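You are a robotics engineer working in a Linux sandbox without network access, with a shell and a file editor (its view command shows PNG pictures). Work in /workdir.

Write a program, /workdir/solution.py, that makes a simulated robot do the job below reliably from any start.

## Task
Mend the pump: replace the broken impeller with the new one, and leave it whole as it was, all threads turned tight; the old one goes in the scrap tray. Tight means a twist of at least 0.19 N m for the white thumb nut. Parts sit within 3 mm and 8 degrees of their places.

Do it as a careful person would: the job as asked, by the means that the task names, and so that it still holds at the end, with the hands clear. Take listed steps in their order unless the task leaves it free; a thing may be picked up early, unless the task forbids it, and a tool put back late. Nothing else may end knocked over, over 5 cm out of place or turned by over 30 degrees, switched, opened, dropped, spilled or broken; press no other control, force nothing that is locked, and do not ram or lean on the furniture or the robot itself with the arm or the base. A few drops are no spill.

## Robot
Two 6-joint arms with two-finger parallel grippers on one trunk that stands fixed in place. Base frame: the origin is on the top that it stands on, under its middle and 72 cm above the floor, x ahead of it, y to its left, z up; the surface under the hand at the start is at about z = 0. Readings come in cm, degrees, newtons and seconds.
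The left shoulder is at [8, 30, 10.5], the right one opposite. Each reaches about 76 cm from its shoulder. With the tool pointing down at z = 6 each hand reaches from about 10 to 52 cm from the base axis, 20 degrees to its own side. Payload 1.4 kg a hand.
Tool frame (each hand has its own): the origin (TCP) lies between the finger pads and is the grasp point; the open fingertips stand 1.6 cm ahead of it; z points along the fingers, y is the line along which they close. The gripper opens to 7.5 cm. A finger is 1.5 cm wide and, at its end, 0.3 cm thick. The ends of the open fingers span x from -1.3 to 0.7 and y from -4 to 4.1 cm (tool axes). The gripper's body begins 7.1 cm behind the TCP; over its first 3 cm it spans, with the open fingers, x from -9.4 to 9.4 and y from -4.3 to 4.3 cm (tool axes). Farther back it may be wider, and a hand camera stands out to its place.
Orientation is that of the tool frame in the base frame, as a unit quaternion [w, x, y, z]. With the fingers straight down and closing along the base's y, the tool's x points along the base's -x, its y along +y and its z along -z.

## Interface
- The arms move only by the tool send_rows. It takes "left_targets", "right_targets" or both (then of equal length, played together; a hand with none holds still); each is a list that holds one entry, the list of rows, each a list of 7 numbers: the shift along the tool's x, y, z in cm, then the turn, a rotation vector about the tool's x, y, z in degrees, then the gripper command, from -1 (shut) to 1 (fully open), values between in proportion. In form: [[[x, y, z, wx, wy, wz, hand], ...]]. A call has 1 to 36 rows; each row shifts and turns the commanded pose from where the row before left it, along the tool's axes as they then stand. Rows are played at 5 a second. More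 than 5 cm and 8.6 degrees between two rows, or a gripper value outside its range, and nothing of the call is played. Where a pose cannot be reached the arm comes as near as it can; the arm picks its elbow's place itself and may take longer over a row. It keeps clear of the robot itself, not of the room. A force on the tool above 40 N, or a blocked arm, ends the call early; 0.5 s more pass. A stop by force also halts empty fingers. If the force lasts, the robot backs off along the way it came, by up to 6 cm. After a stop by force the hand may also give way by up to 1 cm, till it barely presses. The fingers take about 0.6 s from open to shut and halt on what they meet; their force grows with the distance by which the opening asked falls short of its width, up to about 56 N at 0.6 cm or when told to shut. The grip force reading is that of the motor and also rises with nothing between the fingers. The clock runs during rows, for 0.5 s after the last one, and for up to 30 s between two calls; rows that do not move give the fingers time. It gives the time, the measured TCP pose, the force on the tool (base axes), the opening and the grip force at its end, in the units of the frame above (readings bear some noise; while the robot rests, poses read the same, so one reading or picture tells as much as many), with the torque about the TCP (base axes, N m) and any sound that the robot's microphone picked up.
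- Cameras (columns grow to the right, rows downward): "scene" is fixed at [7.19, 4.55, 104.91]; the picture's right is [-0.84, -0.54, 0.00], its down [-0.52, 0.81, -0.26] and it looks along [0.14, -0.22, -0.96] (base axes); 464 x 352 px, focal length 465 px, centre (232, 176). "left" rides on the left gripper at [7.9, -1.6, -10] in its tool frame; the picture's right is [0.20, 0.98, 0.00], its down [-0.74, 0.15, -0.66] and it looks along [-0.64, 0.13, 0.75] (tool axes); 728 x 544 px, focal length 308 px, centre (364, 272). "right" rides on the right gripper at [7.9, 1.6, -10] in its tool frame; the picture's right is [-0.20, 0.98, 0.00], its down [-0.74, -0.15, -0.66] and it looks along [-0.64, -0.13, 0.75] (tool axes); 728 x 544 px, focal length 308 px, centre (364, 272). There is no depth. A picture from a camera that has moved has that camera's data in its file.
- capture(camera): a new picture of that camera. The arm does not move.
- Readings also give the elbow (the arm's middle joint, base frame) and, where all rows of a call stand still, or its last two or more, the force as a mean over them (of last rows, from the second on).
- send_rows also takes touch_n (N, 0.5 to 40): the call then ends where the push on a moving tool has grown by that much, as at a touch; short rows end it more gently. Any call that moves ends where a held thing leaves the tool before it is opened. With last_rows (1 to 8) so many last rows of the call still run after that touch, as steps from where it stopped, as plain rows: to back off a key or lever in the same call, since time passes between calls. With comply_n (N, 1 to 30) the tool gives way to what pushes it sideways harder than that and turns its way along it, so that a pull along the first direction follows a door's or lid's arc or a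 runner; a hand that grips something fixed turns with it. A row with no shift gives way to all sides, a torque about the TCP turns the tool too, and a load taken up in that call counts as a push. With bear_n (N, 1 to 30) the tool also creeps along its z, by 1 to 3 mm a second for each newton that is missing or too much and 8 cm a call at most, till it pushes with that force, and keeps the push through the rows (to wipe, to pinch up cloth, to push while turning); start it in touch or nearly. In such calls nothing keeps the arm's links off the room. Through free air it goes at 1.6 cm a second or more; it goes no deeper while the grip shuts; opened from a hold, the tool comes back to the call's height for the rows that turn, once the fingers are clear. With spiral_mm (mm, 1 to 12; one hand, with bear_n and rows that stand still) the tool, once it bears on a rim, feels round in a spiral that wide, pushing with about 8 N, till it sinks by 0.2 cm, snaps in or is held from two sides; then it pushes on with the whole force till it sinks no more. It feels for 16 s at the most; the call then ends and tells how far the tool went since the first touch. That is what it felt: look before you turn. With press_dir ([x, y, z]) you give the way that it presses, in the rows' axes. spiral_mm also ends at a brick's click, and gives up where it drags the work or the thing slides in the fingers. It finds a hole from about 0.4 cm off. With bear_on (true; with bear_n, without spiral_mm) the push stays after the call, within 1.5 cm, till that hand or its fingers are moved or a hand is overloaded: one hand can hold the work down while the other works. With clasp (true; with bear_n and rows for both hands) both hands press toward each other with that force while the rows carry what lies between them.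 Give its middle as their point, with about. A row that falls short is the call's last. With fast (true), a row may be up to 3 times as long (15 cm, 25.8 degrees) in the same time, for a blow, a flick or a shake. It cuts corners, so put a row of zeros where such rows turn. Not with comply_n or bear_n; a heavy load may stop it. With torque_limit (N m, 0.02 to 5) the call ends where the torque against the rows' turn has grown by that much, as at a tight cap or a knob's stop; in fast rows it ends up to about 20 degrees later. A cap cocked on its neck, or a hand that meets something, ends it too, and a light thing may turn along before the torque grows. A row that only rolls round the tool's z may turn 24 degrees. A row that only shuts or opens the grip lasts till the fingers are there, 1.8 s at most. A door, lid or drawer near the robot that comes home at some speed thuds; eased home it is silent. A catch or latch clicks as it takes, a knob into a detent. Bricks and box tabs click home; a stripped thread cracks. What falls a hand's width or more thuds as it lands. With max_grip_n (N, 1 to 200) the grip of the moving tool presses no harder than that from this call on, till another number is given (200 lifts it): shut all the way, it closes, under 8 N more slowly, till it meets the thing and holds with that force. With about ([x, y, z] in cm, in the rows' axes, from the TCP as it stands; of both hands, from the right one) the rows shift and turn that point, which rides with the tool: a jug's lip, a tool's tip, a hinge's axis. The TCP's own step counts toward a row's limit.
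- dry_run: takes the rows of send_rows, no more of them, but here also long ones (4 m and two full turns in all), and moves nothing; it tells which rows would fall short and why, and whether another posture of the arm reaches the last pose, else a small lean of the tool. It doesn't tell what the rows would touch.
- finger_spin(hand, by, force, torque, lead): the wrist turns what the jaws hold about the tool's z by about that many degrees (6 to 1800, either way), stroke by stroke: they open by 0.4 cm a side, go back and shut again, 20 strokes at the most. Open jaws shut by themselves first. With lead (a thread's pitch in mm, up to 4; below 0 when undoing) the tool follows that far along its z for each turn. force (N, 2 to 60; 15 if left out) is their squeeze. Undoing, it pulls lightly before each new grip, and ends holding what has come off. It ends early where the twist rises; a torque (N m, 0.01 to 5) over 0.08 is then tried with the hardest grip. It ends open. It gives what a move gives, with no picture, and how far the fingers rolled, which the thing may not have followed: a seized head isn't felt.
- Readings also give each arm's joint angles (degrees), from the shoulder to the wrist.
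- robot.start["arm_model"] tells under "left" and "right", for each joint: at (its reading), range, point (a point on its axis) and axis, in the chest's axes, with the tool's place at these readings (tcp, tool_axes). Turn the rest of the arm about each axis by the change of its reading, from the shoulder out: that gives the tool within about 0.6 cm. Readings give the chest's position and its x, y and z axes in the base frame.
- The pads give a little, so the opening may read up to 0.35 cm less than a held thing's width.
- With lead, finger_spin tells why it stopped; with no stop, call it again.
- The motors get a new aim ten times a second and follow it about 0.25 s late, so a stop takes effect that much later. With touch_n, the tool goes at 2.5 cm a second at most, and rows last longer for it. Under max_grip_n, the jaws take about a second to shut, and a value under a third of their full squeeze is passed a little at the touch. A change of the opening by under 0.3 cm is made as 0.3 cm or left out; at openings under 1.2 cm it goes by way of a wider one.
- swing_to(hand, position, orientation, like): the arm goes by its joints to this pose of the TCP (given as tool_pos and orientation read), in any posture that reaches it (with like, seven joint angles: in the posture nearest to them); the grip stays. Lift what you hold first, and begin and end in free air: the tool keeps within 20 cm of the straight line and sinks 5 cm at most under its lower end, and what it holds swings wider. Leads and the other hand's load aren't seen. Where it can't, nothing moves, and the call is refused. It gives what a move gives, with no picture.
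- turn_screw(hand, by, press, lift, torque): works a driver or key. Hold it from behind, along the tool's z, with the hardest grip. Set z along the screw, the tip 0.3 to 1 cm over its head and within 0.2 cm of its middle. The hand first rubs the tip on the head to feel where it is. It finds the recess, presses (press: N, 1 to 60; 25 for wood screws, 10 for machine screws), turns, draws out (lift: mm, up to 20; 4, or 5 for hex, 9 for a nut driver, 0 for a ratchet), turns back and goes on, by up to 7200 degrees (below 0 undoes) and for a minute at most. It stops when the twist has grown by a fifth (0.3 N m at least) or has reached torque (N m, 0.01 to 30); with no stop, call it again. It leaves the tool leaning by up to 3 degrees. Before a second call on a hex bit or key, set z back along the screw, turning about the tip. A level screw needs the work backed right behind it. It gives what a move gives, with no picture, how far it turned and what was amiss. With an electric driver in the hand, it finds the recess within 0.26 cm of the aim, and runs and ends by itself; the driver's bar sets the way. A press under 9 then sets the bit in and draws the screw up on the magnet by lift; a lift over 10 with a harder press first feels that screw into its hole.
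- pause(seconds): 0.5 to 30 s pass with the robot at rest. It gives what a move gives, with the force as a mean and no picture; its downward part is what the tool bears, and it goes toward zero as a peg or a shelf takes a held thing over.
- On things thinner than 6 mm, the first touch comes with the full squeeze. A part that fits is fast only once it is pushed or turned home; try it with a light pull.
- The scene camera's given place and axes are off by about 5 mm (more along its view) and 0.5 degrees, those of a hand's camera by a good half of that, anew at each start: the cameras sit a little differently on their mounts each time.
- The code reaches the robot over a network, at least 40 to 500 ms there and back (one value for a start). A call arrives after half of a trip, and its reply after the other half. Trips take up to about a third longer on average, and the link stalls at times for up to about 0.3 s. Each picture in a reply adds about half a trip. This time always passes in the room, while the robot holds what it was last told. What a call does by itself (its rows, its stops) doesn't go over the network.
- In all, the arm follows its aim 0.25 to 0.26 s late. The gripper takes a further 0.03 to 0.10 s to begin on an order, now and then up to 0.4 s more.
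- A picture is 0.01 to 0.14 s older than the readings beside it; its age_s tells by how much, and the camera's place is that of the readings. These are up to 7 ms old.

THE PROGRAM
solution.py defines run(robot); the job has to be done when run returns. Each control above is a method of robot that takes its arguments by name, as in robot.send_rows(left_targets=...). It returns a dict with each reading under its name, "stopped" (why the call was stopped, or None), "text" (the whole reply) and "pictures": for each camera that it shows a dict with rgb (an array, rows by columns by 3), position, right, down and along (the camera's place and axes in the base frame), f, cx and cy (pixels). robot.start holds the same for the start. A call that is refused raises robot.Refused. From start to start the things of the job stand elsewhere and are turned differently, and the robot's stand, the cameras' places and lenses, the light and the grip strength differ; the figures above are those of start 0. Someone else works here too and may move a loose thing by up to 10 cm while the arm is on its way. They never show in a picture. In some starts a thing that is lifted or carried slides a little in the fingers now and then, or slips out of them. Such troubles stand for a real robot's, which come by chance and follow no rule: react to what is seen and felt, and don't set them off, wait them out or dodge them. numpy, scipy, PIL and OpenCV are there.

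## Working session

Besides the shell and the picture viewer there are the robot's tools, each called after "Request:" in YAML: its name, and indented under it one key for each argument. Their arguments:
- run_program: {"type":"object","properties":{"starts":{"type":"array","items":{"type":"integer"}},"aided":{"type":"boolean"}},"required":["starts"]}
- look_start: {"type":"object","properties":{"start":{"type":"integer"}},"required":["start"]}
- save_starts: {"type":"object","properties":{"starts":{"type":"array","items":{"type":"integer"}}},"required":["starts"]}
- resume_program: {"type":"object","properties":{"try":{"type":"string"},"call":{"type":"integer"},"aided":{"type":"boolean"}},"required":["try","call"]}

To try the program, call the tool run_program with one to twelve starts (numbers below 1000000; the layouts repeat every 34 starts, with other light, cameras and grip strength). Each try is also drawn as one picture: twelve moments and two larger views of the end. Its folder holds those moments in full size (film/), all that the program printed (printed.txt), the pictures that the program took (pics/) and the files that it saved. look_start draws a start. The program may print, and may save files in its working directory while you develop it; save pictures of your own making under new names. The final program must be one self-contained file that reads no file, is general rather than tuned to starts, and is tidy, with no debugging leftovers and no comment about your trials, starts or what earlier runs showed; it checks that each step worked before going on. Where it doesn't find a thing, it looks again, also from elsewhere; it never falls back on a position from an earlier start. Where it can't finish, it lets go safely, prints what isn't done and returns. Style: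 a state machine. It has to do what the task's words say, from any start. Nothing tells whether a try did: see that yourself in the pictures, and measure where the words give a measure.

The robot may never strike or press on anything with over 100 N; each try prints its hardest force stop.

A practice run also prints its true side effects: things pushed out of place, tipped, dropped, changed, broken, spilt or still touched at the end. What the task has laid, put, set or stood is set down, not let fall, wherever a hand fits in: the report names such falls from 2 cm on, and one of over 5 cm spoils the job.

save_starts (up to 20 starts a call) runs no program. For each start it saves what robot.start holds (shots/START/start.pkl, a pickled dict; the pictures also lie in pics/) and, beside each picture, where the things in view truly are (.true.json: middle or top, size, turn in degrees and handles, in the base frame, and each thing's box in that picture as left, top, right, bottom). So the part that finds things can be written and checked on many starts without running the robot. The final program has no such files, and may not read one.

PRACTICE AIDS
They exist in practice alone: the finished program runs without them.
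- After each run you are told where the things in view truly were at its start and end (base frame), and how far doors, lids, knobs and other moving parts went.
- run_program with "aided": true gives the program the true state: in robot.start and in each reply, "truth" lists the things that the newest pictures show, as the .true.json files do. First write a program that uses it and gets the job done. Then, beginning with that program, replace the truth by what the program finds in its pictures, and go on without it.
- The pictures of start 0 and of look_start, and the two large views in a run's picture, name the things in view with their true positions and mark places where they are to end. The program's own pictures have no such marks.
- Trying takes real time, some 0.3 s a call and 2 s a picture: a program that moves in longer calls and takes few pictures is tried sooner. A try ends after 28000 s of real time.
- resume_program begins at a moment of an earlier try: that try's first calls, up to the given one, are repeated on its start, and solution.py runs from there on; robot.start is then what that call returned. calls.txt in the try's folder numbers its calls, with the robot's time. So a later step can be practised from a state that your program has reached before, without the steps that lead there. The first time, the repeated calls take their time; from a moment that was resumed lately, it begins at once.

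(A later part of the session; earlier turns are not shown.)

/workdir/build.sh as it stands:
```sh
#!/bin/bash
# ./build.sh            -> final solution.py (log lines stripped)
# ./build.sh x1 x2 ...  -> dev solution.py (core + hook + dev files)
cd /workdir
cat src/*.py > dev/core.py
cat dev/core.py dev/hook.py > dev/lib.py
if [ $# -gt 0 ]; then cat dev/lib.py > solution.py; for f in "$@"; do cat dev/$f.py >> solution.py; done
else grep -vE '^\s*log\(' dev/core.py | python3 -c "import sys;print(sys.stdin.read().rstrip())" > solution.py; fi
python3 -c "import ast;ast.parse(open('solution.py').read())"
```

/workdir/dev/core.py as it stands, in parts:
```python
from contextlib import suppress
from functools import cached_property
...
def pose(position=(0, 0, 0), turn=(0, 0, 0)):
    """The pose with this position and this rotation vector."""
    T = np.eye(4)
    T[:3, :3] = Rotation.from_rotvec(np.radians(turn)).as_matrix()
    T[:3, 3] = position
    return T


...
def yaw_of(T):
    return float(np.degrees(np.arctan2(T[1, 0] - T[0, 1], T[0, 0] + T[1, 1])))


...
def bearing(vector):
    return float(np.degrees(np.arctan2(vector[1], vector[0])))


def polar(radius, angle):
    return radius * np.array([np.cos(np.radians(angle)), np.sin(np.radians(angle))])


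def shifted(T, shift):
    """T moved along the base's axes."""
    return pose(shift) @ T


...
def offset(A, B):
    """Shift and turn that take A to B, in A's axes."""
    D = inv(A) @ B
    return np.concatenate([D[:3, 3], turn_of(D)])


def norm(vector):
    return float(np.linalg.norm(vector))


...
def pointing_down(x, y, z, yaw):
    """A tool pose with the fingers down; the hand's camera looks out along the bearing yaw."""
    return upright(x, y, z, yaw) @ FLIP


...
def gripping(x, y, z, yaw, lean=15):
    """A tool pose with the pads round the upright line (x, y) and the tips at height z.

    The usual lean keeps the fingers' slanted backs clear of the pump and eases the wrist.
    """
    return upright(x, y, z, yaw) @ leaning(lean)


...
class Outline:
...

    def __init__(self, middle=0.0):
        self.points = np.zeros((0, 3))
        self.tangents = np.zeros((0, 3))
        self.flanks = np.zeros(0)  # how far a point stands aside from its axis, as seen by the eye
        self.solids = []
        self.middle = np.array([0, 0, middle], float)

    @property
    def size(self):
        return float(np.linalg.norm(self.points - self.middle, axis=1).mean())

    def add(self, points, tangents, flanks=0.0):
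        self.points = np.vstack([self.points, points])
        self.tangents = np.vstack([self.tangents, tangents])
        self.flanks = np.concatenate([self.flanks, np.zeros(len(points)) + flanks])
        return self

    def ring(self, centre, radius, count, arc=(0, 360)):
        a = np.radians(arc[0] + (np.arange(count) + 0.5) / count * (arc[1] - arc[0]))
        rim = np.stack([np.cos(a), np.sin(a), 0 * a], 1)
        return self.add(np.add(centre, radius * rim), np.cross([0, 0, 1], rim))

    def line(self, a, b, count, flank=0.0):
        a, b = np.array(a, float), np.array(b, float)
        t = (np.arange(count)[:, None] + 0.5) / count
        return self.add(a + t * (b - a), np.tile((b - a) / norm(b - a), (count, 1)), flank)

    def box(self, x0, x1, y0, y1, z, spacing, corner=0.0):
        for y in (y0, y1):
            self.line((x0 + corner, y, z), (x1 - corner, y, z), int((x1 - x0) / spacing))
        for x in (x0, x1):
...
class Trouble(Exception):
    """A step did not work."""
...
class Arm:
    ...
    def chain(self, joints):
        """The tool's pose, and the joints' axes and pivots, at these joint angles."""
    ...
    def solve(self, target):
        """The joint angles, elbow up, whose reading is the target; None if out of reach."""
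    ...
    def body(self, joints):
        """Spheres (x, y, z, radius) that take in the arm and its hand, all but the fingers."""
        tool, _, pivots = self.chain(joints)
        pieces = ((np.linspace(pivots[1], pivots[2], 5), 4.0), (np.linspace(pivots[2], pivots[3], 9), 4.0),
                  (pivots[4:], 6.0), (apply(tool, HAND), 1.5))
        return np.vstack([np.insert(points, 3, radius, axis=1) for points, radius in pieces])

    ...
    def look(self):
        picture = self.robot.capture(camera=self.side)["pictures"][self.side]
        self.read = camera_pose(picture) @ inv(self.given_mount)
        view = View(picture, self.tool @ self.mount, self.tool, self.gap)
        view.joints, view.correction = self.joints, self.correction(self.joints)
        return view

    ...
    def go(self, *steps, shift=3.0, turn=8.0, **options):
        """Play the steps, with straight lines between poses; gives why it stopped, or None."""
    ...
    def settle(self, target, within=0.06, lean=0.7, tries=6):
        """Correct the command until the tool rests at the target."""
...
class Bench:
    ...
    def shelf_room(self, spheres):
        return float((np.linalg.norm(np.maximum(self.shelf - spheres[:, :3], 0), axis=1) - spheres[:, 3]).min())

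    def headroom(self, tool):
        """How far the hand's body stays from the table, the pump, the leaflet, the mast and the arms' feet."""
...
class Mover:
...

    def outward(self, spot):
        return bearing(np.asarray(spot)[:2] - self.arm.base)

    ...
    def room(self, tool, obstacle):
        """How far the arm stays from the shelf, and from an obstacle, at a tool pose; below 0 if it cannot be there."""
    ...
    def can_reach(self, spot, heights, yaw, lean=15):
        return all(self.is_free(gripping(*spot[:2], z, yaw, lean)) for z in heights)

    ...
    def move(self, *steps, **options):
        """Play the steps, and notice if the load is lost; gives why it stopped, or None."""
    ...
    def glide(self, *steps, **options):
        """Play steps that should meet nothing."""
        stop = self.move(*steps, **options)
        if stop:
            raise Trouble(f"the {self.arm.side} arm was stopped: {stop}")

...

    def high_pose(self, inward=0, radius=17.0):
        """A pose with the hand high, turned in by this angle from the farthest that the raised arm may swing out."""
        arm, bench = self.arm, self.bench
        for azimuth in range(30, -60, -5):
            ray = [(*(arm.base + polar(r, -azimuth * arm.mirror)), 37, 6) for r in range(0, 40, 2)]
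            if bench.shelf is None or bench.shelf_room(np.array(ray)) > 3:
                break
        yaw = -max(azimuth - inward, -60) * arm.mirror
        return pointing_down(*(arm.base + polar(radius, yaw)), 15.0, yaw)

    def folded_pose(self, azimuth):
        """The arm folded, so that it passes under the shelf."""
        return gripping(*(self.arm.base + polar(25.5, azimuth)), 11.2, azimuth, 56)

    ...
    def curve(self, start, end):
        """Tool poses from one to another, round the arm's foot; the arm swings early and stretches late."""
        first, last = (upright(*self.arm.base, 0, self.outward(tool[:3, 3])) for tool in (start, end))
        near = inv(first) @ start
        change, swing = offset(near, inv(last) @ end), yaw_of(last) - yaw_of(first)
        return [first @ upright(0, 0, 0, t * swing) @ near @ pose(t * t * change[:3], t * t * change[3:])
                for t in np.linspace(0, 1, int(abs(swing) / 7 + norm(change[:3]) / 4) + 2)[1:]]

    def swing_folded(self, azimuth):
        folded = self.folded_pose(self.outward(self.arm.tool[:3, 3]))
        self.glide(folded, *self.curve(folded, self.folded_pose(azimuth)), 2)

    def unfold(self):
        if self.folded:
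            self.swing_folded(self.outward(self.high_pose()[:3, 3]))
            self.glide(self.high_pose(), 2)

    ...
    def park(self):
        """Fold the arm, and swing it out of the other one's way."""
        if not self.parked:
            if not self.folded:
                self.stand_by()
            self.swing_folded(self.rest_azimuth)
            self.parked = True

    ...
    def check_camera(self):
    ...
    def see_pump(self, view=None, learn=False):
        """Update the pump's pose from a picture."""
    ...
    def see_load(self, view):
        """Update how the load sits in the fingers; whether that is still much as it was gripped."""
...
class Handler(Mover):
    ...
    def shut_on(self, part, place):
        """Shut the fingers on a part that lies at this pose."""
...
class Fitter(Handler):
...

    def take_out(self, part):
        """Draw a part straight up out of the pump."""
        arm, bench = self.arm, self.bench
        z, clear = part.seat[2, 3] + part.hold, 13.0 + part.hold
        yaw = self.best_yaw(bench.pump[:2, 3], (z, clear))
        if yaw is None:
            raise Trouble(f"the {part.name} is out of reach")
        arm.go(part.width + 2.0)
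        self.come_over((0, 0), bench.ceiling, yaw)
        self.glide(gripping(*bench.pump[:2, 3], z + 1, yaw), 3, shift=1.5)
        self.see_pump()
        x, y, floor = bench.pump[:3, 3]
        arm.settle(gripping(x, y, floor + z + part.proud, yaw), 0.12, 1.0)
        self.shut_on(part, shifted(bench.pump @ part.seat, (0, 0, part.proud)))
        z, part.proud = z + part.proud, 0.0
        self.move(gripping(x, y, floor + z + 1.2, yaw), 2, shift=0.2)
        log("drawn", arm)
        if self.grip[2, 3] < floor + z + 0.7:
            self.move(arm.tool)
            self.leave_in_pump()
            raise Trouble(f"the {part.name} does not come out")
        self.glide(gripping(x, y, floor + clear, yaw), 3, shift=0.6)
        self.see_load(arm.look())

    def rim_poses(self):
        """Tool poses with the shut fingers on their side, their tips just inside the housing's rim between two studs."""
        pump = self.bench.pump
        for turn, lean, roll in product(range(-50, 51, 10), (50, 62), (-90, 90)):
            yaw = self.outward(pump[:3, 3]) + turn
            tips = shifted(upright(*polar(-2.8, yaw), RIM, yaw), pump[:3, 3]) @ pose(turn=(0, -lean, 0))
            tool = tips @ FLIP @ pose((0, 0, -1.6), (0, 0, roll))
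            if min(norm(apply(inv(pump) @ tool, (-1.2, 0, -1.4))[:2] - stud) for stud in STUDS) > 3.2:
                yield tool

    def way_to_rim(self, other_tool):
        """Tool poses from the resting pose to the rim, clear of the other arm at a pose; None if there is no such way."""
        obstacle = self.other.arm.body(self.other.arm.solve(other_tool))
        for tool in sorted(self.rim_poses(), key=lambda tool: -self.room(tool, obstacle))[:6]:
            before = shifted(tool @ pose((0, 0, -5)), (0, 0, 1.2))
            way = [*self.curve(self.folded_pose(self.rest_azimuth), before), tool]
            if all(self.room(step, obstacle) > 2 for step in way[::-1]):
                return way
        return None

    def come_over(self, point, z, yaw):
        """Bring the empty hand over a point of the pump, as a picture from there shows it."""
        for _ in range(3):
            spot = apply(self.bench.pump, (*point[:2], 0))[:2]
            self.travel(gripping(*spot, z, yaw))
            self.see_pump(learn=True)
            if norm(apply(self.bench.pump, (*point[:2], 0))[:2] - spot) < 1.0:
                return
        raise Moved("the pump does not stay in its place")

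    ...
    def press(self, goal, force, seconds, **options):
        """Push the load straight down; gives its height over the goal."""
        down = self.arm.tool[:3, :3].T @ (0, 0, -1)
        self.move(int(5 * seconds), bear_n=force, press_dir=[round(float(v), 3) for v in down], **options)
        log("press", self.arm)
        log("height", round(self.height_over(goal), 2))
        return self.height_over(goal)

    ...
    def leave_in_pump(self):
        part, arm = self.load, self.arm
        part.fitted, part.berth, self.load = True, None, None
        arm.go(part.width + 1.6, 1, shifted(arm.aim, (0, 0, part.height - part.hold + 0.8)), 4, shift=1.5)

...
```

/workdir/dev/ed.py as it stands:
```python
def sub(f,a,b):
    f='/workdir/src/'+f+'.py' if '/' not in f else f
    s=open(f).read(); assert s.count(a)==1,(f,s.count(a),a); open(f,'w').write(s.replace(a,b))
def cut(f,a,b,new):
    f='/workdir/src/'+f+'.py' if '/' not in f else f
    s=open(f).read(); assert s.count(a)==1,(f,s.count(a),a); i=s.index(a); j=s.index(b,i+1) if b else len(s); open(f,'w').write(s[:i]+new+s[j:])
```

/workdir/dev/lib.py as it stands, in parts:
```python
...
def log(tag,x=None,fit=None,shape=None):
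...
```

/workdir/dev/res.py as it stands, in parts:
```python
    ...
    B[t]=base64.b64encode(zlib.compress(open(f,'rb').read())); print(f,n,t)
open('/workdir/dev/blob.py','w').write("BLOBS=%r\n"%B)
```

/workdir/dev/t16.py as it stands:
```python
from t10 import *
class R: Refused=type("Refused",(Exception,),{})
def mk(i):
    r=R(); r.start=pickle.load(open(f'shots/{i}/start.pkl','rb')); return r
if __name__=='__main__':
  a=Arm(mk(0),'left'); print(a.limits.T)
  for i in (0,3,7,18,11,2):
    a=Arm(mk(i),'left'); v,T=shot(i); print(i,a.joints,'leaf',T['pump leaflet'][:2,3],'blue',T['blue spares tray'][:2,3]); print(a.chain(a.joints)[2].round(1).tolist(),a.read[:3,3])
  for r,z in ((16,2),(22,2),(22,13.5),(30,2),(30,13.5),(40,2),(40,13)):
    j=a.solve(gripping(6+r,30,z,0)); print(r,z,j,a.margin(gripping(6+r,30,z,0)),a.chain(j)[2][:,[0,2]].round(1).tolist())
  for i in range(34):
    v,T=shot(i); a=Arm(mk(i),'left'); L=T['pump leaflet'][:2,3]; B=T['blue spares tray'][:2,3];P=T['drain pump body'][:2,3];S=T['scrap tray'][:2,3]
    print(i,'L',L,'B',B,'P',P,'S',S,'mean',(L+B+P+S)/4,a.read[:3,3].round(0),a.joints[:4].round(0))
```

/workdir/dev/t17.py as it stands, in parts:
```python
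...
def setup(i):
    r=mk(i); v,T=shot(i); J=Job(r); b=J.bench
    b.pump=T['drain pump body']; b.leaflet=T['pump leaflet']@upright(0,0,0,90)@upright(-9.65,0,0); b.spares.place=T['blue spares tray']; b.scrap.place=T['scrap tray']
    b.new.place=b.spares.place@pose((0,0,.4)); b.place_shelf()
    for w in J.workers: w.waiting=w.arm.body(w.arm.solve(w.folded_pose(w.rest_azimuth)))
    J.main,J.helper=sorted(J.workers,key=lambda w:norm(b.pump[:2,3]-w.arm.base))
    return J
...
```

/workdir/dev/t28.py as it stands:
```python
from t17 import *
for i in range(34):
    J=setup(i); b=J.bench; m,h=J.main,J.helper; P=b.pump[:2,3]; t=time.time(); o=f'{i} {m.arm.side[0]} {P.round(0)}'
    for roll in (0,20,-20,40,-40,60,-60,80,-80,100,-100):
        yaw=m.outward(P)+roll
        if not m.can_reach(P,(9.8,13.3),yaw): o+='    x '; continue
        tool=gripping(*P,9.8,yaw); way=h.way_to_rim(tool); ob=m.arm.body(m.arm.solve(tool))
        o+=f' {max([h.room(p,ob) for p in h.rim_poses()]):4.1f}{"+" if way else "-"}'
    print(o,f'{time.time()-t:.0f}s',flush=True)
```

```bash
cd /workdir && python3 - <<'E'
import sys; sys.path.insert(0,'/workdir/dev')
from ed import *
sub('f3_fitter','(50, 62), (-90, 90)','(64, 73), (-90, 90)')
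E
./build.sh xa && python3 dev/t28.py
```

```text
0 r [ 22. -16.]  4.0-  3.7-  3.5-  3.5-  2.0-  3.6-  0.3-  3.8-  0.1-    x     x  3s
1 r [18. -6.]  3.7-  4.0-  3.5-  3.7-  3.9-  3.7-  3.9-  3.9-  3.9-    x     x  3s
2 l [15.  2.]  3.8+  3.8+  3.6+  3.5+  3.5+    x   4.0+    x   4.0+    x     x  1s
3 r [27. -7.]  3.4-  3.9-  3.5-  3.9-  3.8-  3.7-  3.8-  3.6-  2.4-    x     x  2s
4 r [ 23. -14.]  4.0-  4.0-  3.2-  3.8-  0.7-  3.6- -0.5-  3.8- -0.2-    x     x  3s
5 r [18. -5.]  3.8-  3.8-  3.5-  3.6-  3.9-  3.7-  3.9-  4.0-  3.9-    x     x  3s
6 r [20. -4.]  3.4-  3.5-  3.7-  3.8-  3.9-  3.5-  3.3-  3.5-  1.6-    x     x  3s
7 r [ 30. -14.]  3.5-  3.9-  1.2-  3.9- -0.4-  3.7- -0.6-  3.7-  0.0-    x     x  2s
8 l [24. 20.]  3.9+  3.9+  3.9+  3.0+  3.8+  0.4-  3.8+ -0.0-  3.8+    x     x  2s
9 r [19. -4.]  3.8-  3.9-  3.5-  3.6-  3.3-  3.7-  3.6-  3.8-  4.0-    x     x  1s
10 r [26. -8.]  3.8-  3.5-  3.9-  3.8-  3.9-  3.8-  2.6-  3.5-  0.9-    x     x  3s
11 r [ 24. -13.]  3.3-  3.9-  3.3-  3.9-  3.3-  3.6-  3.3-  3.5-  2.5-    x     x  2s
12 r [ 32. -15.]  3.0-  3.9-  1.9-  3.9-  1.9-  3.8-  1.5-  3.5-  0.8-    x     x  2s
13 r [ 27. -12.]  3.7-  3.4-  3.9-  4.0-  3.6-  3.7-  2.9-  3.5-  2.1-    x     x  2s
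14 r [25. -7.]  3.7-  3.6-  3.9-  4.0-  3.9-  3.7-  3.5-  3.5-  2.0-    x     x  3s
15 r [ 29. -15.]  3.5-  3.5-  3.9-  3.9-  3.6-  3.7-  3.0-  3.4-  1.2-    x     x  2s
16 r [ 30. -12.]  3.6-  3.9-  1.5-  3.9- -0.3-  3.5- -1.0-  3.8- -0.1-    x     x  3s
17 l [35. 19.]  3.9+  3.9+  3.9+  3.3+  3.6+  1.8-  3.8+  0.2-  3.8+    x     x  2s
18 r [32. -6.]  3.9-  3.7-  3.9-  3.7-  3.6-  3.7-  2.2-  3.7-  0.6-    x     x  3s
19 r [ 23. -17.]  3.9-  3.9-  2.9-  3.7-  0.2-  3.5- -0.2-  3.8- -1.1-    x     x  3s
20 r [21. -8.]  3.5-  4.0-  4.0-  3.5-  2.7-  3.7- -0.1-  3.5- -0.4-    x     x  2s
21 r [ 21. -12.]  3.6-  3.8-  3.9-  3.5-  2.1-  3.8- -0.2-  3.5- -0.8-    x     x  2s
22 r [18. -3.]  3.5-  3.7-  3.5-  3.7-  3.9-  3.4-  3.9-  3.7-  3.0-    x     x  3s
23 r [ 22. -10.]  3.7-  3.3-  3.9-  3.5-  3.3-  3.8-  1.7-  3.5-  0.2-    x     x  3s
24 r [31. -9.]  3.4-  3.9-  3.7-  3.9-  3.9-  3.9-  3.2-  3.5-  1.5-    x     x  2s
25 r [ 27. -13.]  3.5-  3.4-  4.0-  4.0-  3.5-  3.8-  2.7-  3.5-  2.0-    x     x  2s
26 l [16. 14.]  3.9+  3.5+  3.5+  3.9+  3.6+  2.8+  3.5+  0.1-  3.6+    x     x  1s
27 r [26. -8.]  3.8-  3.5-  3.9-  3.5-  3.3-  3.8-  1.8-  3.5-  0.2-    x     x  3s
28 r [25. -5.]  3.7-  3.4-  3.9-  3.7-  3.5-  3.7-  2.1-  3.5-  0.5-    x     x  3s
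29 r [22. -5.]  3.7-  3.7-  3.7-  3.7-  3.9-  3.5-  3.9-  3.9-  3.5-    x     x  2s
30 l [30. 18.]  3.8+  3.8+  3.9+  1.9-  3.8+  0.2-  3.8+  0.0-  3.8+    x     x  2s
31 r [26. -4.]  3.5-  3.8-  3.8-  4.0-  4.0-  3.6-  4.0-  3.7-  2.7-    x     x  2s
32 r [ 19. -10.]  3.5-  3.4-  3.8-  3.5-  3.1-  3.5-  0.4-  3.4- -0.4-    x     x  1s
33 r [ 36. -16.]  3.4-  3.4-  3.0-  3.4-  3.0-  4.0-  1.9-  3.6-  0.2-    x     x  2s
```

```bash
cd /workdir && cat > dev/t29.py <<'E'
from t17 import *
for i in (3,0,33,22):
    J=setup(i); b=J.bench; m,h=J.main,J.helper; P=b.pump[:2,3]; print('==',i,P,b.shelf)
    ob=m.arm.body(m.arm.solve(gripping(*P,9.8,m.outward(P))))
    rest=h.folded_pose(h.rest_azimuth); j=h.arm.solve(rest); print('rest',j,h.arm.chain(j)[2].round(1).tolist(),h.room(rest,ob))
    for tool in sorted(h.rim_poses(), key=lambda tool: -h.room(tool, ob))[:3]:
        before = shifted(tool @ pose((0, 0, -5)), (0, 0, 1.2))
        way = [*h.curve(rest, before), tool]
        print(np.array([h.room(s,ob) for s in way]).round(1), np.array([b.headroom(s) for s in way]).round(1))
E
python3 dev/t29.py
```

```text
== 3 [26.7 -6.6] [24.6  33.24 33.  ]
rest [-24.16 -49.46 148.64  24.83  90.     0.  ] [[6.0, 30.0, 6.4], [7.8, 30.8, 10.5], [-10.5, 22.6, 27.7], [12.5, 32.9, 29.7], [20.1, 36.3, 28.8], [20.7, 36.6, 23.6]] 0.17209050020650452
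[-0.3 -0.7 -1.2 -1.6 -1.8 -1.5 -1.  -0.1  0.8  1.6  2.6  3.7  5.   4.5  3.4] [1.9 2.1 2.4 2.8 3.4 4.2 5.  5.9 6.9 8.1 9.5 9.7 9.5 7.1 2.9]
[-0.2 -0.7 -1.1 -1.4 -1.5 -1.2 -0.6  0.3  1.6  2.7  3.5  4.4  5.4  4.3  3.4] [1.9 2.1 2.4 2.8 3.3 3.9 4.7 5.5 6.4 7.4 8.5 9.3 9.3 7.1 2.9]
[-0.3 -0.6 -0.6  0.3  1.8  3.8  6.2  8.6  5.9  4.4  3.9  3.4  3.5  4.2  5.3  7.   3. ] [1.9 2.  2.1 2.4 2.7 3.  3.5 4.  4.6 5.1 5.8 6.5 6.  6.2 3.5 1.2 1.6]
== 0 [ 21.7 -16. ] [24.9 22.7 33. ]
rest [  0.02 -49.48 148.67  24.81  90.01   0.01] [[6.0, 30.0, 6.4], [8.0, 30.0, 10.5], [-12.1, 30.0, 27.7], [13.1, 30.0, 29.7], [21.4, 30.0, 28.8], [22.1, 30.0, 23.6]] -0.5592880386881083
[-0.6 -0.5 -0.4 -0.2  0.3  1.5  3.3  5.6  8.1  8.8  7.5  6.4  6.8  7.3 -9.   4. ] [1.9 2.1 2.4 2.8 3.4 4.1 4.9 5.8 6.8 7.6 7.6 6.6 4.1 2.  0.2 1. ]
[-0.5 -0.5 -0.5 -0.4 -0.3 -0.1  0.3  1.1  2.3  4.   6.1  8.6  7.   5.5  3.8] [1.9 2.1 2.5 3.  3.6 4.3 5.2 6.3 7.  7.1 6.3 4.8 3.  2.1 2.9]
[-0.5 -0.5 -0.3  0.   0.6  1.9  3.7  5.9  8.3  9.2  7.6  7.5  7.3  5.7  3.7] [1.9 2.1 2.5 3.  3.6 4.3 5.2 6.3 7.  7.1 7.3 5.8 4.  2.7 2.2]
== 33 [ 35.8 -16.1] [24.29 23.74 33.  ]
rest [ -1.76 -49.48 148.59  24.89  89.98  -0.01] [[6.0, 30.0, 6.4], [8.0, 30.0, 10.5], [-12.1, 29.4, 27.6], [13.1, 30.2, 29.7], [21.4, 30.5, 28.8], [22.1, 30.5, 23.6]] -0.9209921363372722
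[-1.  -1.1 -1.3 -1.5 -1.5 -1.3 -0.9 -0.4  0.6  2.2  2.4  2.4  2.6  3.   3.4] [2.  2.3 2.8 3.6 4.6 5.8 7.2 8.1 8.  8.  8.2 8.5 9.1 7.1 2.9]
[-1.  -1.3 -1.7 -1.9 -1.9 -1.8 -1.5 -1.4 -1.9 -2.3 -3.  -2.4 -1.4  0.6  3. ] [2.  2.4 3.  3.9 5.  6.5 8.2 9.4 9.4 9.4 9.2 6.4 3.8 1.8 1.4]
[-1.  -1.2 -1.4 -1.7 -1.7 -1.5 -1.1 -0.6  0.2  0.4  0.3  0.4  0.6  1.2  2.6] [2.  2.3 2.9 3.7 4.7 6.  7.5 8.5 8.5 8.5 8.6 8.9 8.5 6.9 2.9]
== 22 [18.1 -3.3] [24.8 36.6 33. ]
rest [-30.02 -49.49 148.67  24.82  89.98  -0.02] [[6.0, 30.0, 6.4], [7.7, 31.0, 10.5], [-9.7, 21.0, 27.7], [12.1, 33.5, 29.7], [19.3, 37.7, 28.8], [20.0, 38.1, 23.6]] 0.8864177434629603
[0.3 0.  0.1 0.4 0.8 1.4 2.1 3.  4.3 5.8 7.8 7.3 5.9 4.7 3.5] [1.9 1.9 2.  2.1 2.3 2.5 2.7 3.  3.2 3.4 3.6 4.  4.4 4.9 2.9]
[ 0.3  0.2  0.5  1.1  1.9  2.7  3.6  4.6  5.6  6.7  7.7  6.4  5.5  4.7 -9.   3.4] [1.9 1.9 1.9 1.9 2.  2.  2.1 2.1 2.1 2.2 2.5 2.8 3.4 4.1 4.9 2.9]
[0.3 0.1 0.3 0.7 1.3 1.9 2.6 3.4 4.3 5.4 6.8 7.4 6.2 5.2 4.4 3.4] [1.9 1.9 1.9 2.  2.1 2.2 2.3 2.5 2.6 2.7 2.8 3.  3.2 3.5 3.9 2.9]
```

```bash
cd /workdir && cat > /tmp/e3.py <<'E'
import sys; sys.path.insert(0,'/workdir/dev')
from ed import *
cut('f1_mover','    def high_pose(self','    def folded_pose(','''    @property
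    def widest(self):
        """The farthest bearing to which the raised arm may swing out."""
        arm, bench = self.arm, self.bench
        for azimuth in range(30, -60, -5):
            ray = [(*(arm.base + polar(r, -azimuth * arm.mirror)), 37, 6) for r in range(0, 40, 2)]
            if bench.shelf is None or bench.shelf_room(np.array(ray)) > 3:
                break
        return -azimuth * arm.mirror

    def high_pose(self, inward=0, radius=17.0):
        """A pose with the hand high, turned in by this angle from the widest bearing."""
        yaw = np.clip(self.widest + inward * self.arm.mirror, -60, 60)
        return pointing_down(*(self.arm.base + polar(radius, yaw)), 15.0, yaw)

''')
sub('f1_mover','self.swing_folded(self.outward(self.high_pose()[:3, 3]))','self.swing_folded(self.widest)')
sub('f3_fitter','self.curve(self.folded_pose(self.rest_azimuth), before)','self.curve(self.folded_pose(self.widest), before)')
sub('f3_fitter','Tool poses from the resting pose to the rim','Tool poses from the folded pose to the rim')
cut('f3_fitter','    def take_out(self, part):','    def rim_poses(','''    def take_out(self, part):
        """Draw a part straight up out of the pump. For a cap that sits tight, the other hand holds the pump down."""
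        arm, bench = self.arm, self.bench
        z, clear = part.seat[2, 3] + part.hold, 13.0 + part.hold
        yaws = [self.outward(bench.pump[:3, 3]) + roll for roll in self.ROLLS]
        yaws = (yaw for yaw in yaws if self.can_reach(bench.pump[:2, 3], (z, clear), yaw))
        yaw = next((yaw for yaw in yaws
                    if part is not bench.cap or self.other.way_to_rim(gripping(*bench.pump[:2, 3], z, yaw))), None)
        if yaw is None:
            raise Trouble(f"the {part.name} is out of reach")
        arm.go(part.width + 2.0)
        self.come_over((0, 0), bench.ceiling, yaw)
        self.glide(gripping(*bench.pump[:2, 3], z + 1, yaw), 3, shift=1.5)
        self.see_pump()
        x, y, floor = bench.pump[:3, 3]
        arm.settle(gripping(x, y, floor + z + part.proud, yaw), 0.12, 1.0)
        self.shut_on(part, shifted(bench.pump @ part.seat, (0, 0, part.proud)))
        part.proud = 0.0
        free = self.draws(1.5, 14)
        if not free and part is bench.cap:
            with self.other.holding_pump_down():
                free = self.draws(2.4, 33)
        if not free:
            self.leave_in_pump()
            raise Trouble(f"the {part.name} does not come out")
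        self.glide(gripping(x, y, floor + clear, yaw), 3, shift=0.6)
        self.see_load(arm.look())

    def draws(self, rise, force):
        """Pull the load up by this much, with no more than this force; whether it came."""
        before = self.arm.tool
        stop = self.move(shifted(before, (0, 0, rise)), 2, shift=0.12, touch_n=force)
        log("drawn", self.arm)
        if stop:
            self.move(before, 2, shift=0.3)
        return not stop

''')
sub('f3_fitter','''    def come_over(self''','''    @contextmanager
    def holding_pump_down(self):
        """Press on the housing's rim with the shut fingers, while the other hand pulls."""
        arm, bench = self.arm, self.bench
        pump, way = bench.pump, self.way_to_rim(self.other.arm.read)
        if way is None:
            raise Trouble("there is no room to hold the pump down")
        if arm.mount is None:
            self.check_camera()
            self.park()
        self.swing_folded(self.widest)
        try:
            self.glide(0.0, *way[:-1], 4, turn=14)
            self.see_pump(learn=True)
            rim = shifted(way[-1], (bench.pump - pump)[:3, 3])
            self.glide(shifted(rim, (0, 0, 1.2)), 2, shift=1.5)
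            self.move(12, bear_n=20, press_dir=self.downward, bear_on=True)
            log("holding", (offset(rim, arm.tool), arm.force, arm.reply["text"][-300:]))
            if norm((arm.tool - rim)[:3, 3]) > 1.8:
                raise Trouble("the fingers have missed the pump's rim")
            yield
        finally:
            bench.pump, arm.command = pump, arm.read.copy()
            if norm((arm.tool - way[-1])[:3, 3]) < 5:
                self.move(shifted(arm.tool, (0, 0, 1.5)), 1, shift=0.5)
            reached = np.argmin([norm((arm.tool - tool)[:3, 3]) for tool in way[:-1]])
            self.glide(*way[reached::-1], self.folded_pose(self.widest), 7.5, turn=14)
            self.park()

    def come_over(self''')
sub('f3_fitter','''        down = self.arm.tool[:3, :3].T @ (0, 0, -1)
        self.move(int(5 * seconds), bear_n=force, press_dir=[round(float(v), 3) for v in down], **options)
''','''        self.move(int(5 * seconds), bear_n=force, press_dir=self.downward, **options)
''')
sub('f1_mover','''    def outward(self, spot):''','''    @property
    def downward(self):
        """The way down, in the tool's axes."""
        return [round(float(value), 3) for value in -self.arm.tool[2, :3]]

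    def outward(self, spot):''')
sub('a_geometry','from contextlib import suppress','from contextlib import contextmanager, suppress')
E
python3 /tmp/e3.py; ./build.sh xa && python3 dev/t28.py | cut -c1-90; cat dev/res.py; ls runs/020_start343/*.pk runs/020_start348/*.pk
```

```text
0 r [ 22. -16.]  4.0+  3.7+  3.5+  3.5+  2.0-  3.6+  0.3-  3.8+  0.1-    x     x  2s
1 r [18. -6.]  3.7+  4.0+  3.5+  3.7+  3.9+  3.7+  3.9+  3.9+  3.9+    x     x  2s
2 l [15.  2.]  3.8+  3.8+  3.6+  3.5+  3.5+    x   4.0+    x   4.0+    x     x  1s
3 r [27. -7.]  3.4+  3.9+  3.5+  3.9+  3.8+  3.7+  3.8+  3.6+  2.4+    x     x  1s
4 r [ 23. -14.]  4.0+  4.0+  3.2+  3.8+  0.7-  3.6+ -0.5-  3.8+ -0.2-    x     x  2s
5 r [18. -5.]  3.8+  3.8+  3.5+  3.6+  3.9+  3.7+  3.9+  4.0+  3.9+    x     x  1s
6 r [20. -4.]  3.4+  3.5+  3.7+  3.8+  3.9+  3.5+  3.3+  3.5+  1.6-    x     x  2s
7 r [ 30. -14.]  3.5+  3.9+  1.2-  3.9+ -0.4-  3.7+ -0.6-  3.7+  0.0-    x     x  2s
8 l [24. 20.]  3.9+  3.9+  3.9+  3.0+  3.8+  0.4-  3.8+ -0.0-  3.8+    x     x  2s
9 r [19. -4.]  3.8+  3.9+  3.5+  3.6+  3.3+  3.7+  3.6+  3.8+  4.0+    x     x  1s
10 r [26. -8.]  3.8+  3.5+  3.9+  3.8+  3.9+  3.8+  2.6+  3.5+  0.9-    x     x  2s
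11 r [ 24. -13.]  3.3+  3.9+  3.3-  3.9+  3.3-  3.6+  3.3-  3.5+  2.5-    x     x  2s
12 r [ 32. -15.]  3.0+  3.9+  1.9-  3.9+  1.9-  3.8+  1.5-  3.5+  0.8-    x     x  2s
13 r [ 27. -12.]  3.7+  3.4+  3.9+  4.0+  3.6+  3.7+  2.9+  3.5+  2.1-    x     x  2s
14 r [25. -7.]  3.7+  3.6+  3.9+  4.0+  3.9+  3.7+  3.5+  3.5+  2.0+    x     x  2s
15 r [ 29. -15.]  3.5+  3.5+  3.9+  3.9+  3.6+  3.7+  3.0-  3.4+  1.2-    x     x  2s
16 r [ 30. -12.]  3.6+  3.9+  1.5-  3.9+ -0.3-  3.5+ -1.0-  3.8+ -0.1-    x     x  2s
17 l [35. 19.]  3.9+  3.9+  3.9+  3.3+  3.6+  1.8-  3.8+  0.2-  3.8+    x     x  2s
18 r [32. -6.]  3.9+  3.7+  3.9+  3.7+  3.6+  3.7+  2.2-  3.7+  0.6-    x     x  2s
19 r [ 23. -17.]  3.9+  3.9+  2.9+  3.7+  0.2-  3.5+ -0.2-  3.8+ -1.1-    x     x  2s
20 r [21. -8.]  3.5+  4.0+  4.0+  3.5+  2.7+  3.7+ -0.1-  3.5+ -0.4-    x     x  1s
21 r [ 21. -12.]  3.6+  3.8+  3.9+  3.5+  2.1+  3.8+ -0.2-  3.5+ -0.8-    x     x  1s
22 r [18. -3.]  3.5+  3.7+  3.5+  3.7+  3.9+  3.4+  3.9+  3.7+  3.0+    x     x  2s
23 r [ 22. -10.]  3.7+  3.3+  3.9+  3.5+  3.3+  3.8+  1.7-  3.5+  0.2-    x     x  2s
24 r [31. -9.]  3.4+  3.9+  3.7+  3.9+  3.9+  3.9+  3.2+  3.5+  1.5-    x     x  1s
25 r [ 27. -13.]  3.5+  3.4+  4.0+  4.0+  3.5+  3.8+  2.7-  3.5+  2.0-    x     x  1s
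26 l [16. 14.]  3.9+  3.5+  3.5+  3.9+  3.6+  2.8+  3.5+  0.1-  3.6+    x     x  1s
27 r [26. -8.]  3.8+  3.5+  3.9+  3.5+  3.3+  3.8+  1.8-  3.5+  0.2-    x     x  2s
28 r [25. -5.]  3.7+  3.4+  3.9+  3.7+  3.5+  3.7+  2.1+  3.5+  0.5-    x     x  2s
29 r [22. -5.]  3.7+  3.7+  3.7+  3.7+  3.9+  3.5+  3.9+  3.9+  3.5+    x     x  1s
30 l [30. 18.]  3.8+  3.8+  3.9+  1.9-  3.8+  0.2-  3.8+  0.0-  3.8+    x     x  2s
31 r [26. -4.]  3.5+  3.8+  3.8+  4.0+  4.0+  3.6+  4.0+  3.7+  2.7+    x     x  1s
32 r [ 19. -10.]  3.5-  3.4-  3.8-  3.5-  3.1-  3.5-  0.4-  3.4- -0.4-    x     x  1s
33 r [ 36. -16.]  3.4+  3.4+  3.0+  3.4+  3.0-  4.0+  1.9-  3.6+  0.2-    x     x  1s
import sys,base64,zlib,os,re
B={}
for f in sys.argv[1:]:
    n=int(re.search(r'state_(\d+)',f).group(1)); t=[float(l.split()[1]) for l in open(os.path.dirname(f)+'/calls.txt') if l.split()[0]==str(n)][0]
    B[t]=base64.b64encode(zlib.compress(open(f,'rb').read())); print(f,n,t)
open('/workdir/dev/blob.py','w').write("BLOBS=%r\n"%B)
runs/020_start343/calls.pk
runs/020_start343/state_000_survey.pk
runs/020_start343/state_001_get_ready.pk
runs/020_start343/state_012_fetch_spare.pk
runs/020_start343/state_012_put_in_order.pk
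runs/020_start343/state_031_take_off_nut.pk
runs/020_start343/state_064_take_off_nut.pk
runs/020_start343/state_097_take_off_nut.pk
runs/020_start343/state_130_take_off_cover.pk
runs/020_start343/state_130_take_off_nut.pk
runs/020_start343/state_147_take_off_cap.pk
runs/020_start343/state_158_back_off.pk
runs/020_start343/state_160_put_in_order.pk
runs/020_start343/state_160_take_off_cap.pk
runs/020_start343/state_172_back_off.pk
runs/020_start343/state_174_put_in_order.pk
runs/020_start343/state_174_take_off_cap.pk
runs/020_start343/state_185_back_off.pk
runs/020_start343/state_187_put_in_order.pk
runs/020_start343/state_187_take_off_cap.pk
runs/020_start343/state_198_back_off.pk
runs/020_start343/state_200_put_in_order.pk
runs/020_start343/state_200_take_off_cap.pk
runs/020_start343/state_214_back_off.pk
runs/020_start343/state_216_put_in_order.pk
runs/020_start343/state_216_take_off_cap.pk
runs/020_start343/state_227_back_off.pk
runs/020_start343/state_229_put_in_order.pk
runs/020_start343/state_229_take_off_cap.pk
runs/020_start343/state_240_give_up.pk
runs/020_start348/calls.pk
runs/020_start348/state_000_survey.pk
runs/020_start348/state_005_get_ready.pk
runs/020_start348/state_019_back_off.pk
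runs/020_start348/state_019_survey.pk
runs/020_start348/state_024_get_ready.pk
runs/020_start348/state_038_fetch_spare.pk
runs/020_start348/state_038_put_in_order.pk
runs/020_start348/state_038_take_off_nut.pk
runs/020_start348/state_075_take_off_nut.pk
runs/020_start348/state_112_take_off_nut.pk
runs/020_start348/state_154_take_off_cover.pk
runs/020_start348/state_154_take_off_nut.pk
runs/020_start348/state_171_take_off_cap.pk
runs/020_start348/state_182_back_off.pk
runs/020_start348/state_184_put_in_order.pk
runs/020_start348/state_184_take_off_cap.pk
runs/020_start348/state_196_back_off.pk
runs/020_start348/state_198_put_in_order.pk
runs/020_start348/state_198_take_off_cap.pk
runs/020_start348/state_211_back_off.pk
runs/020_start348/state_213_put_in_order.pk
runs/020_start348/state_213_take_off_cap.pk
runs/020_start348/state_226_back_off.pk
runs/020_start348/state_228_put_in_order.pk
runs/020_start348/state_228_take_off_cap.pk
runs/020_start348/state_241_back_off.pk
runs/020_start348/state_243_put_in_order.pk
runs/020_start348/state_243_take_off_cap.pk
runs/020_start348/state_262_scrap_old_impeller.pk
runs/020_start348/state_275_back_off.pk
runs/020_start348/state_276_survey.pk
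runs/020_start348/state_281_get_ready.pk
runs/020_start348/state_289_put_in_order.pk
runs/020_start348/state_295_scrap_old_impeller.pk
runs/020_start348/state_306_back_off.pk
runs/020_start348/state_307_survey.pk
runs/020_start348/state_312_get_ready.pk
runs/020_start348/state_320_put_in_order.pk
runs/020_start348/state_326_scrap_old_impeller.pk
runs/020_start348/state_336_back_off.pk
runs/020_start348/state_337_survey.pk
runs/020_start348/state_342_get_ready.pk
runs/020_start348/state_350_put_in_order.pk
runs/020_start348/state_356_scrap_old_impeller.pk
runs/020_start348/state_367_back_off.pk
runs/020_start348/state_368_survey.pk
runs/020_start348/state_373_get_ready.pk
runs/020_start348/state_381_put_in_order.pk
runs/020_start348/state_387_scrap_old_impeller.pk
runs/020_start348/state_397_back_off.pk
runs/020_start348/state_398_survey.pk
runs/020_start348/state_403_get_ready.pk
runs/020_start348/state_411_put_in_order.pk
runs/020_start348/state_417_scrap_old_impeller.pk
runs/020_start348/state_428_back_off.pk
runs/020_start348/state_429_survey.pk
runs/020_start348/state_434_get_ready.pk
runs/020_start348/state_442_put_in_order.pk
runs/020_start348/state_448_scrap_old_impeller.pk
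runs/020_start348/state_458_give_up.pk
```

```bash
cd /workdir && cat > dev/t29.py <<'E'
from t17 import *
for i in (32,11):
    J=setup(i); b=J.bench; m,h=J.main,J.helper; P=b.pump[:2,3]; print('==',i,P,b.shelf,yaw_of(b.pump))
    ob=m.arm.body(m.arm.solve(gripping(*P,9.8,m.outward(P))))
    rest=h.folded_pose(h.widest)
    for tool in sorted(h.rim_poses(), key=lambda tool: -h.room(tool, ob))[:8]:
        before = shifted(tool @ pose((0, 0, -5)), (0, 0, 1.2))
        way = [*h.curve(rest, before), tool]
        j=h.arm.solve(before)
        print(round(bearing(tool[:2,2])-h.outward(P)),j.round(0),np.array([h.room(s,ob) for s in way]).round(1), np.array([b.headroom(s) for s in way]).round(1))
E
python3 dev/t29.py
```

```text
== 32 [18.7 -9.8] [26.   22.59 33.  ] -146.0
0 [ 87. -24. 169. -37. 104. -86.] [ 7.   6.6  6.1  5.2  5.5 -9.   3.5] [2.  2.6 3.5 5.2 3.8 0.9 1. ]
30 [106.  -2. 135.   5. 144. -48.] [ 7.1  6.1  5.1  3.7  3.4 -9.   5.   2.4] [ 2.   2.6  3.6  5.   1.7 -1.   1.1  1.9]
-20 [ 60. -29. 158.  -9.  61. 254.] [ 6.8  7.   6.1  4.7 -9.  -9. ] [2.1 2.9 5.5 7.2 7.  2.8]
-20 [ 58. -25. 168. -33.  57. 259.] [ 6.9  7.1  6.6  5.8 -9.  -9. ] [2.1 2.9 5.3 6.3 6.9 2.9]
-10 [ 73. -32. 160. -12.  82. 266.] [ 7.   6.7  5.6  4.5 -9.  -9. ] [2.1 2.9 4.8 6.2 4.2 2.8]
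-10 [ 72. -28. 170. -35.  80. 267.] [ 7.1  6.8  6.1  5.6 -9.  -9. ] [2.1 2.9 4.7 6.  3.9 2.8]
0 [ 86. -28. 159. -13. 102. -84.] [ 6.9  6.5  5.8  4.6  4.3  2.6 -9. ] [2.  2.7 3.5 5.4 3.9 3.  1. ]
10 [  72.  -32.  160.  -12.   98. -266.] [ 6.6  7.   6.5  5.6  4.3 -9.  -9. ] [ 2.   2.6  3.5  4.7  2.9 -1.2  0.1]
== 11 [ 24.1 -13.2] [24.6 22.3 33. ] -108.0
-40 [ 35.  18. 120.  -3.  24.  47.] [4.2 2.9 2.1 2.2 1.6 1.4 3.3] [2.3 3.6 5.9 8.8 9.2 7.1 2.9]
20 [ 94.   3. 146. -35. 134. -73.] [ 5.5  7.3 10.   9.5  8.2 -9.  -9.   3.1] [2.1 2.9 4.3 6.2 3.5 0.4 0.2 2.2]
-50 [ 34.  30. 100.  28.  18.  23.] [4.1 2.6 2.1 1.3 0.4 0.7 2.7] [2.3 3.7 6.2 9.4 9.6 7.1 2.9]
-50 [36. 28. 93. 41. 27. 20.] [4.1 2.9 2.5 1.7 0.8 1.  2.2] [2.3 3.8 6.2 9.5 9.4 7.3 2.8]
-40 [ 37.  16. 112.  17.  32.  39.] [4.3 3.2 2.5 2.2 1.4 1.3 2.1] [2.3 3.6 5.9 8.8 9.8 7.3 2.8]
30 [ 98.  10. 135. -23. 147. -62.] [5.4 7.  9.4 9.9 8.4 7.  6.6 6.1 2.1] [2.1 2.7 3.9 5.5 4.8 1.5 1.3 3.2 2.9]
20 [ 92.  -1. 137. -11. 130. -66.] [ 5.4  7.   9.5  9.   7.1  7.  -9.   1.6] [2.1 2.9 4.4 6.2 4.2 1.2 0.8 2.8]
30 [ 96.   7. 126.  -0. 140. -54.] [5.4 6.8 8.9 9.5 7.8 5.9 5.9 4.9 0.7] [2.1 2.8 3.9 5.6 5.5 2.4 1.9 4.2 2.8]
```

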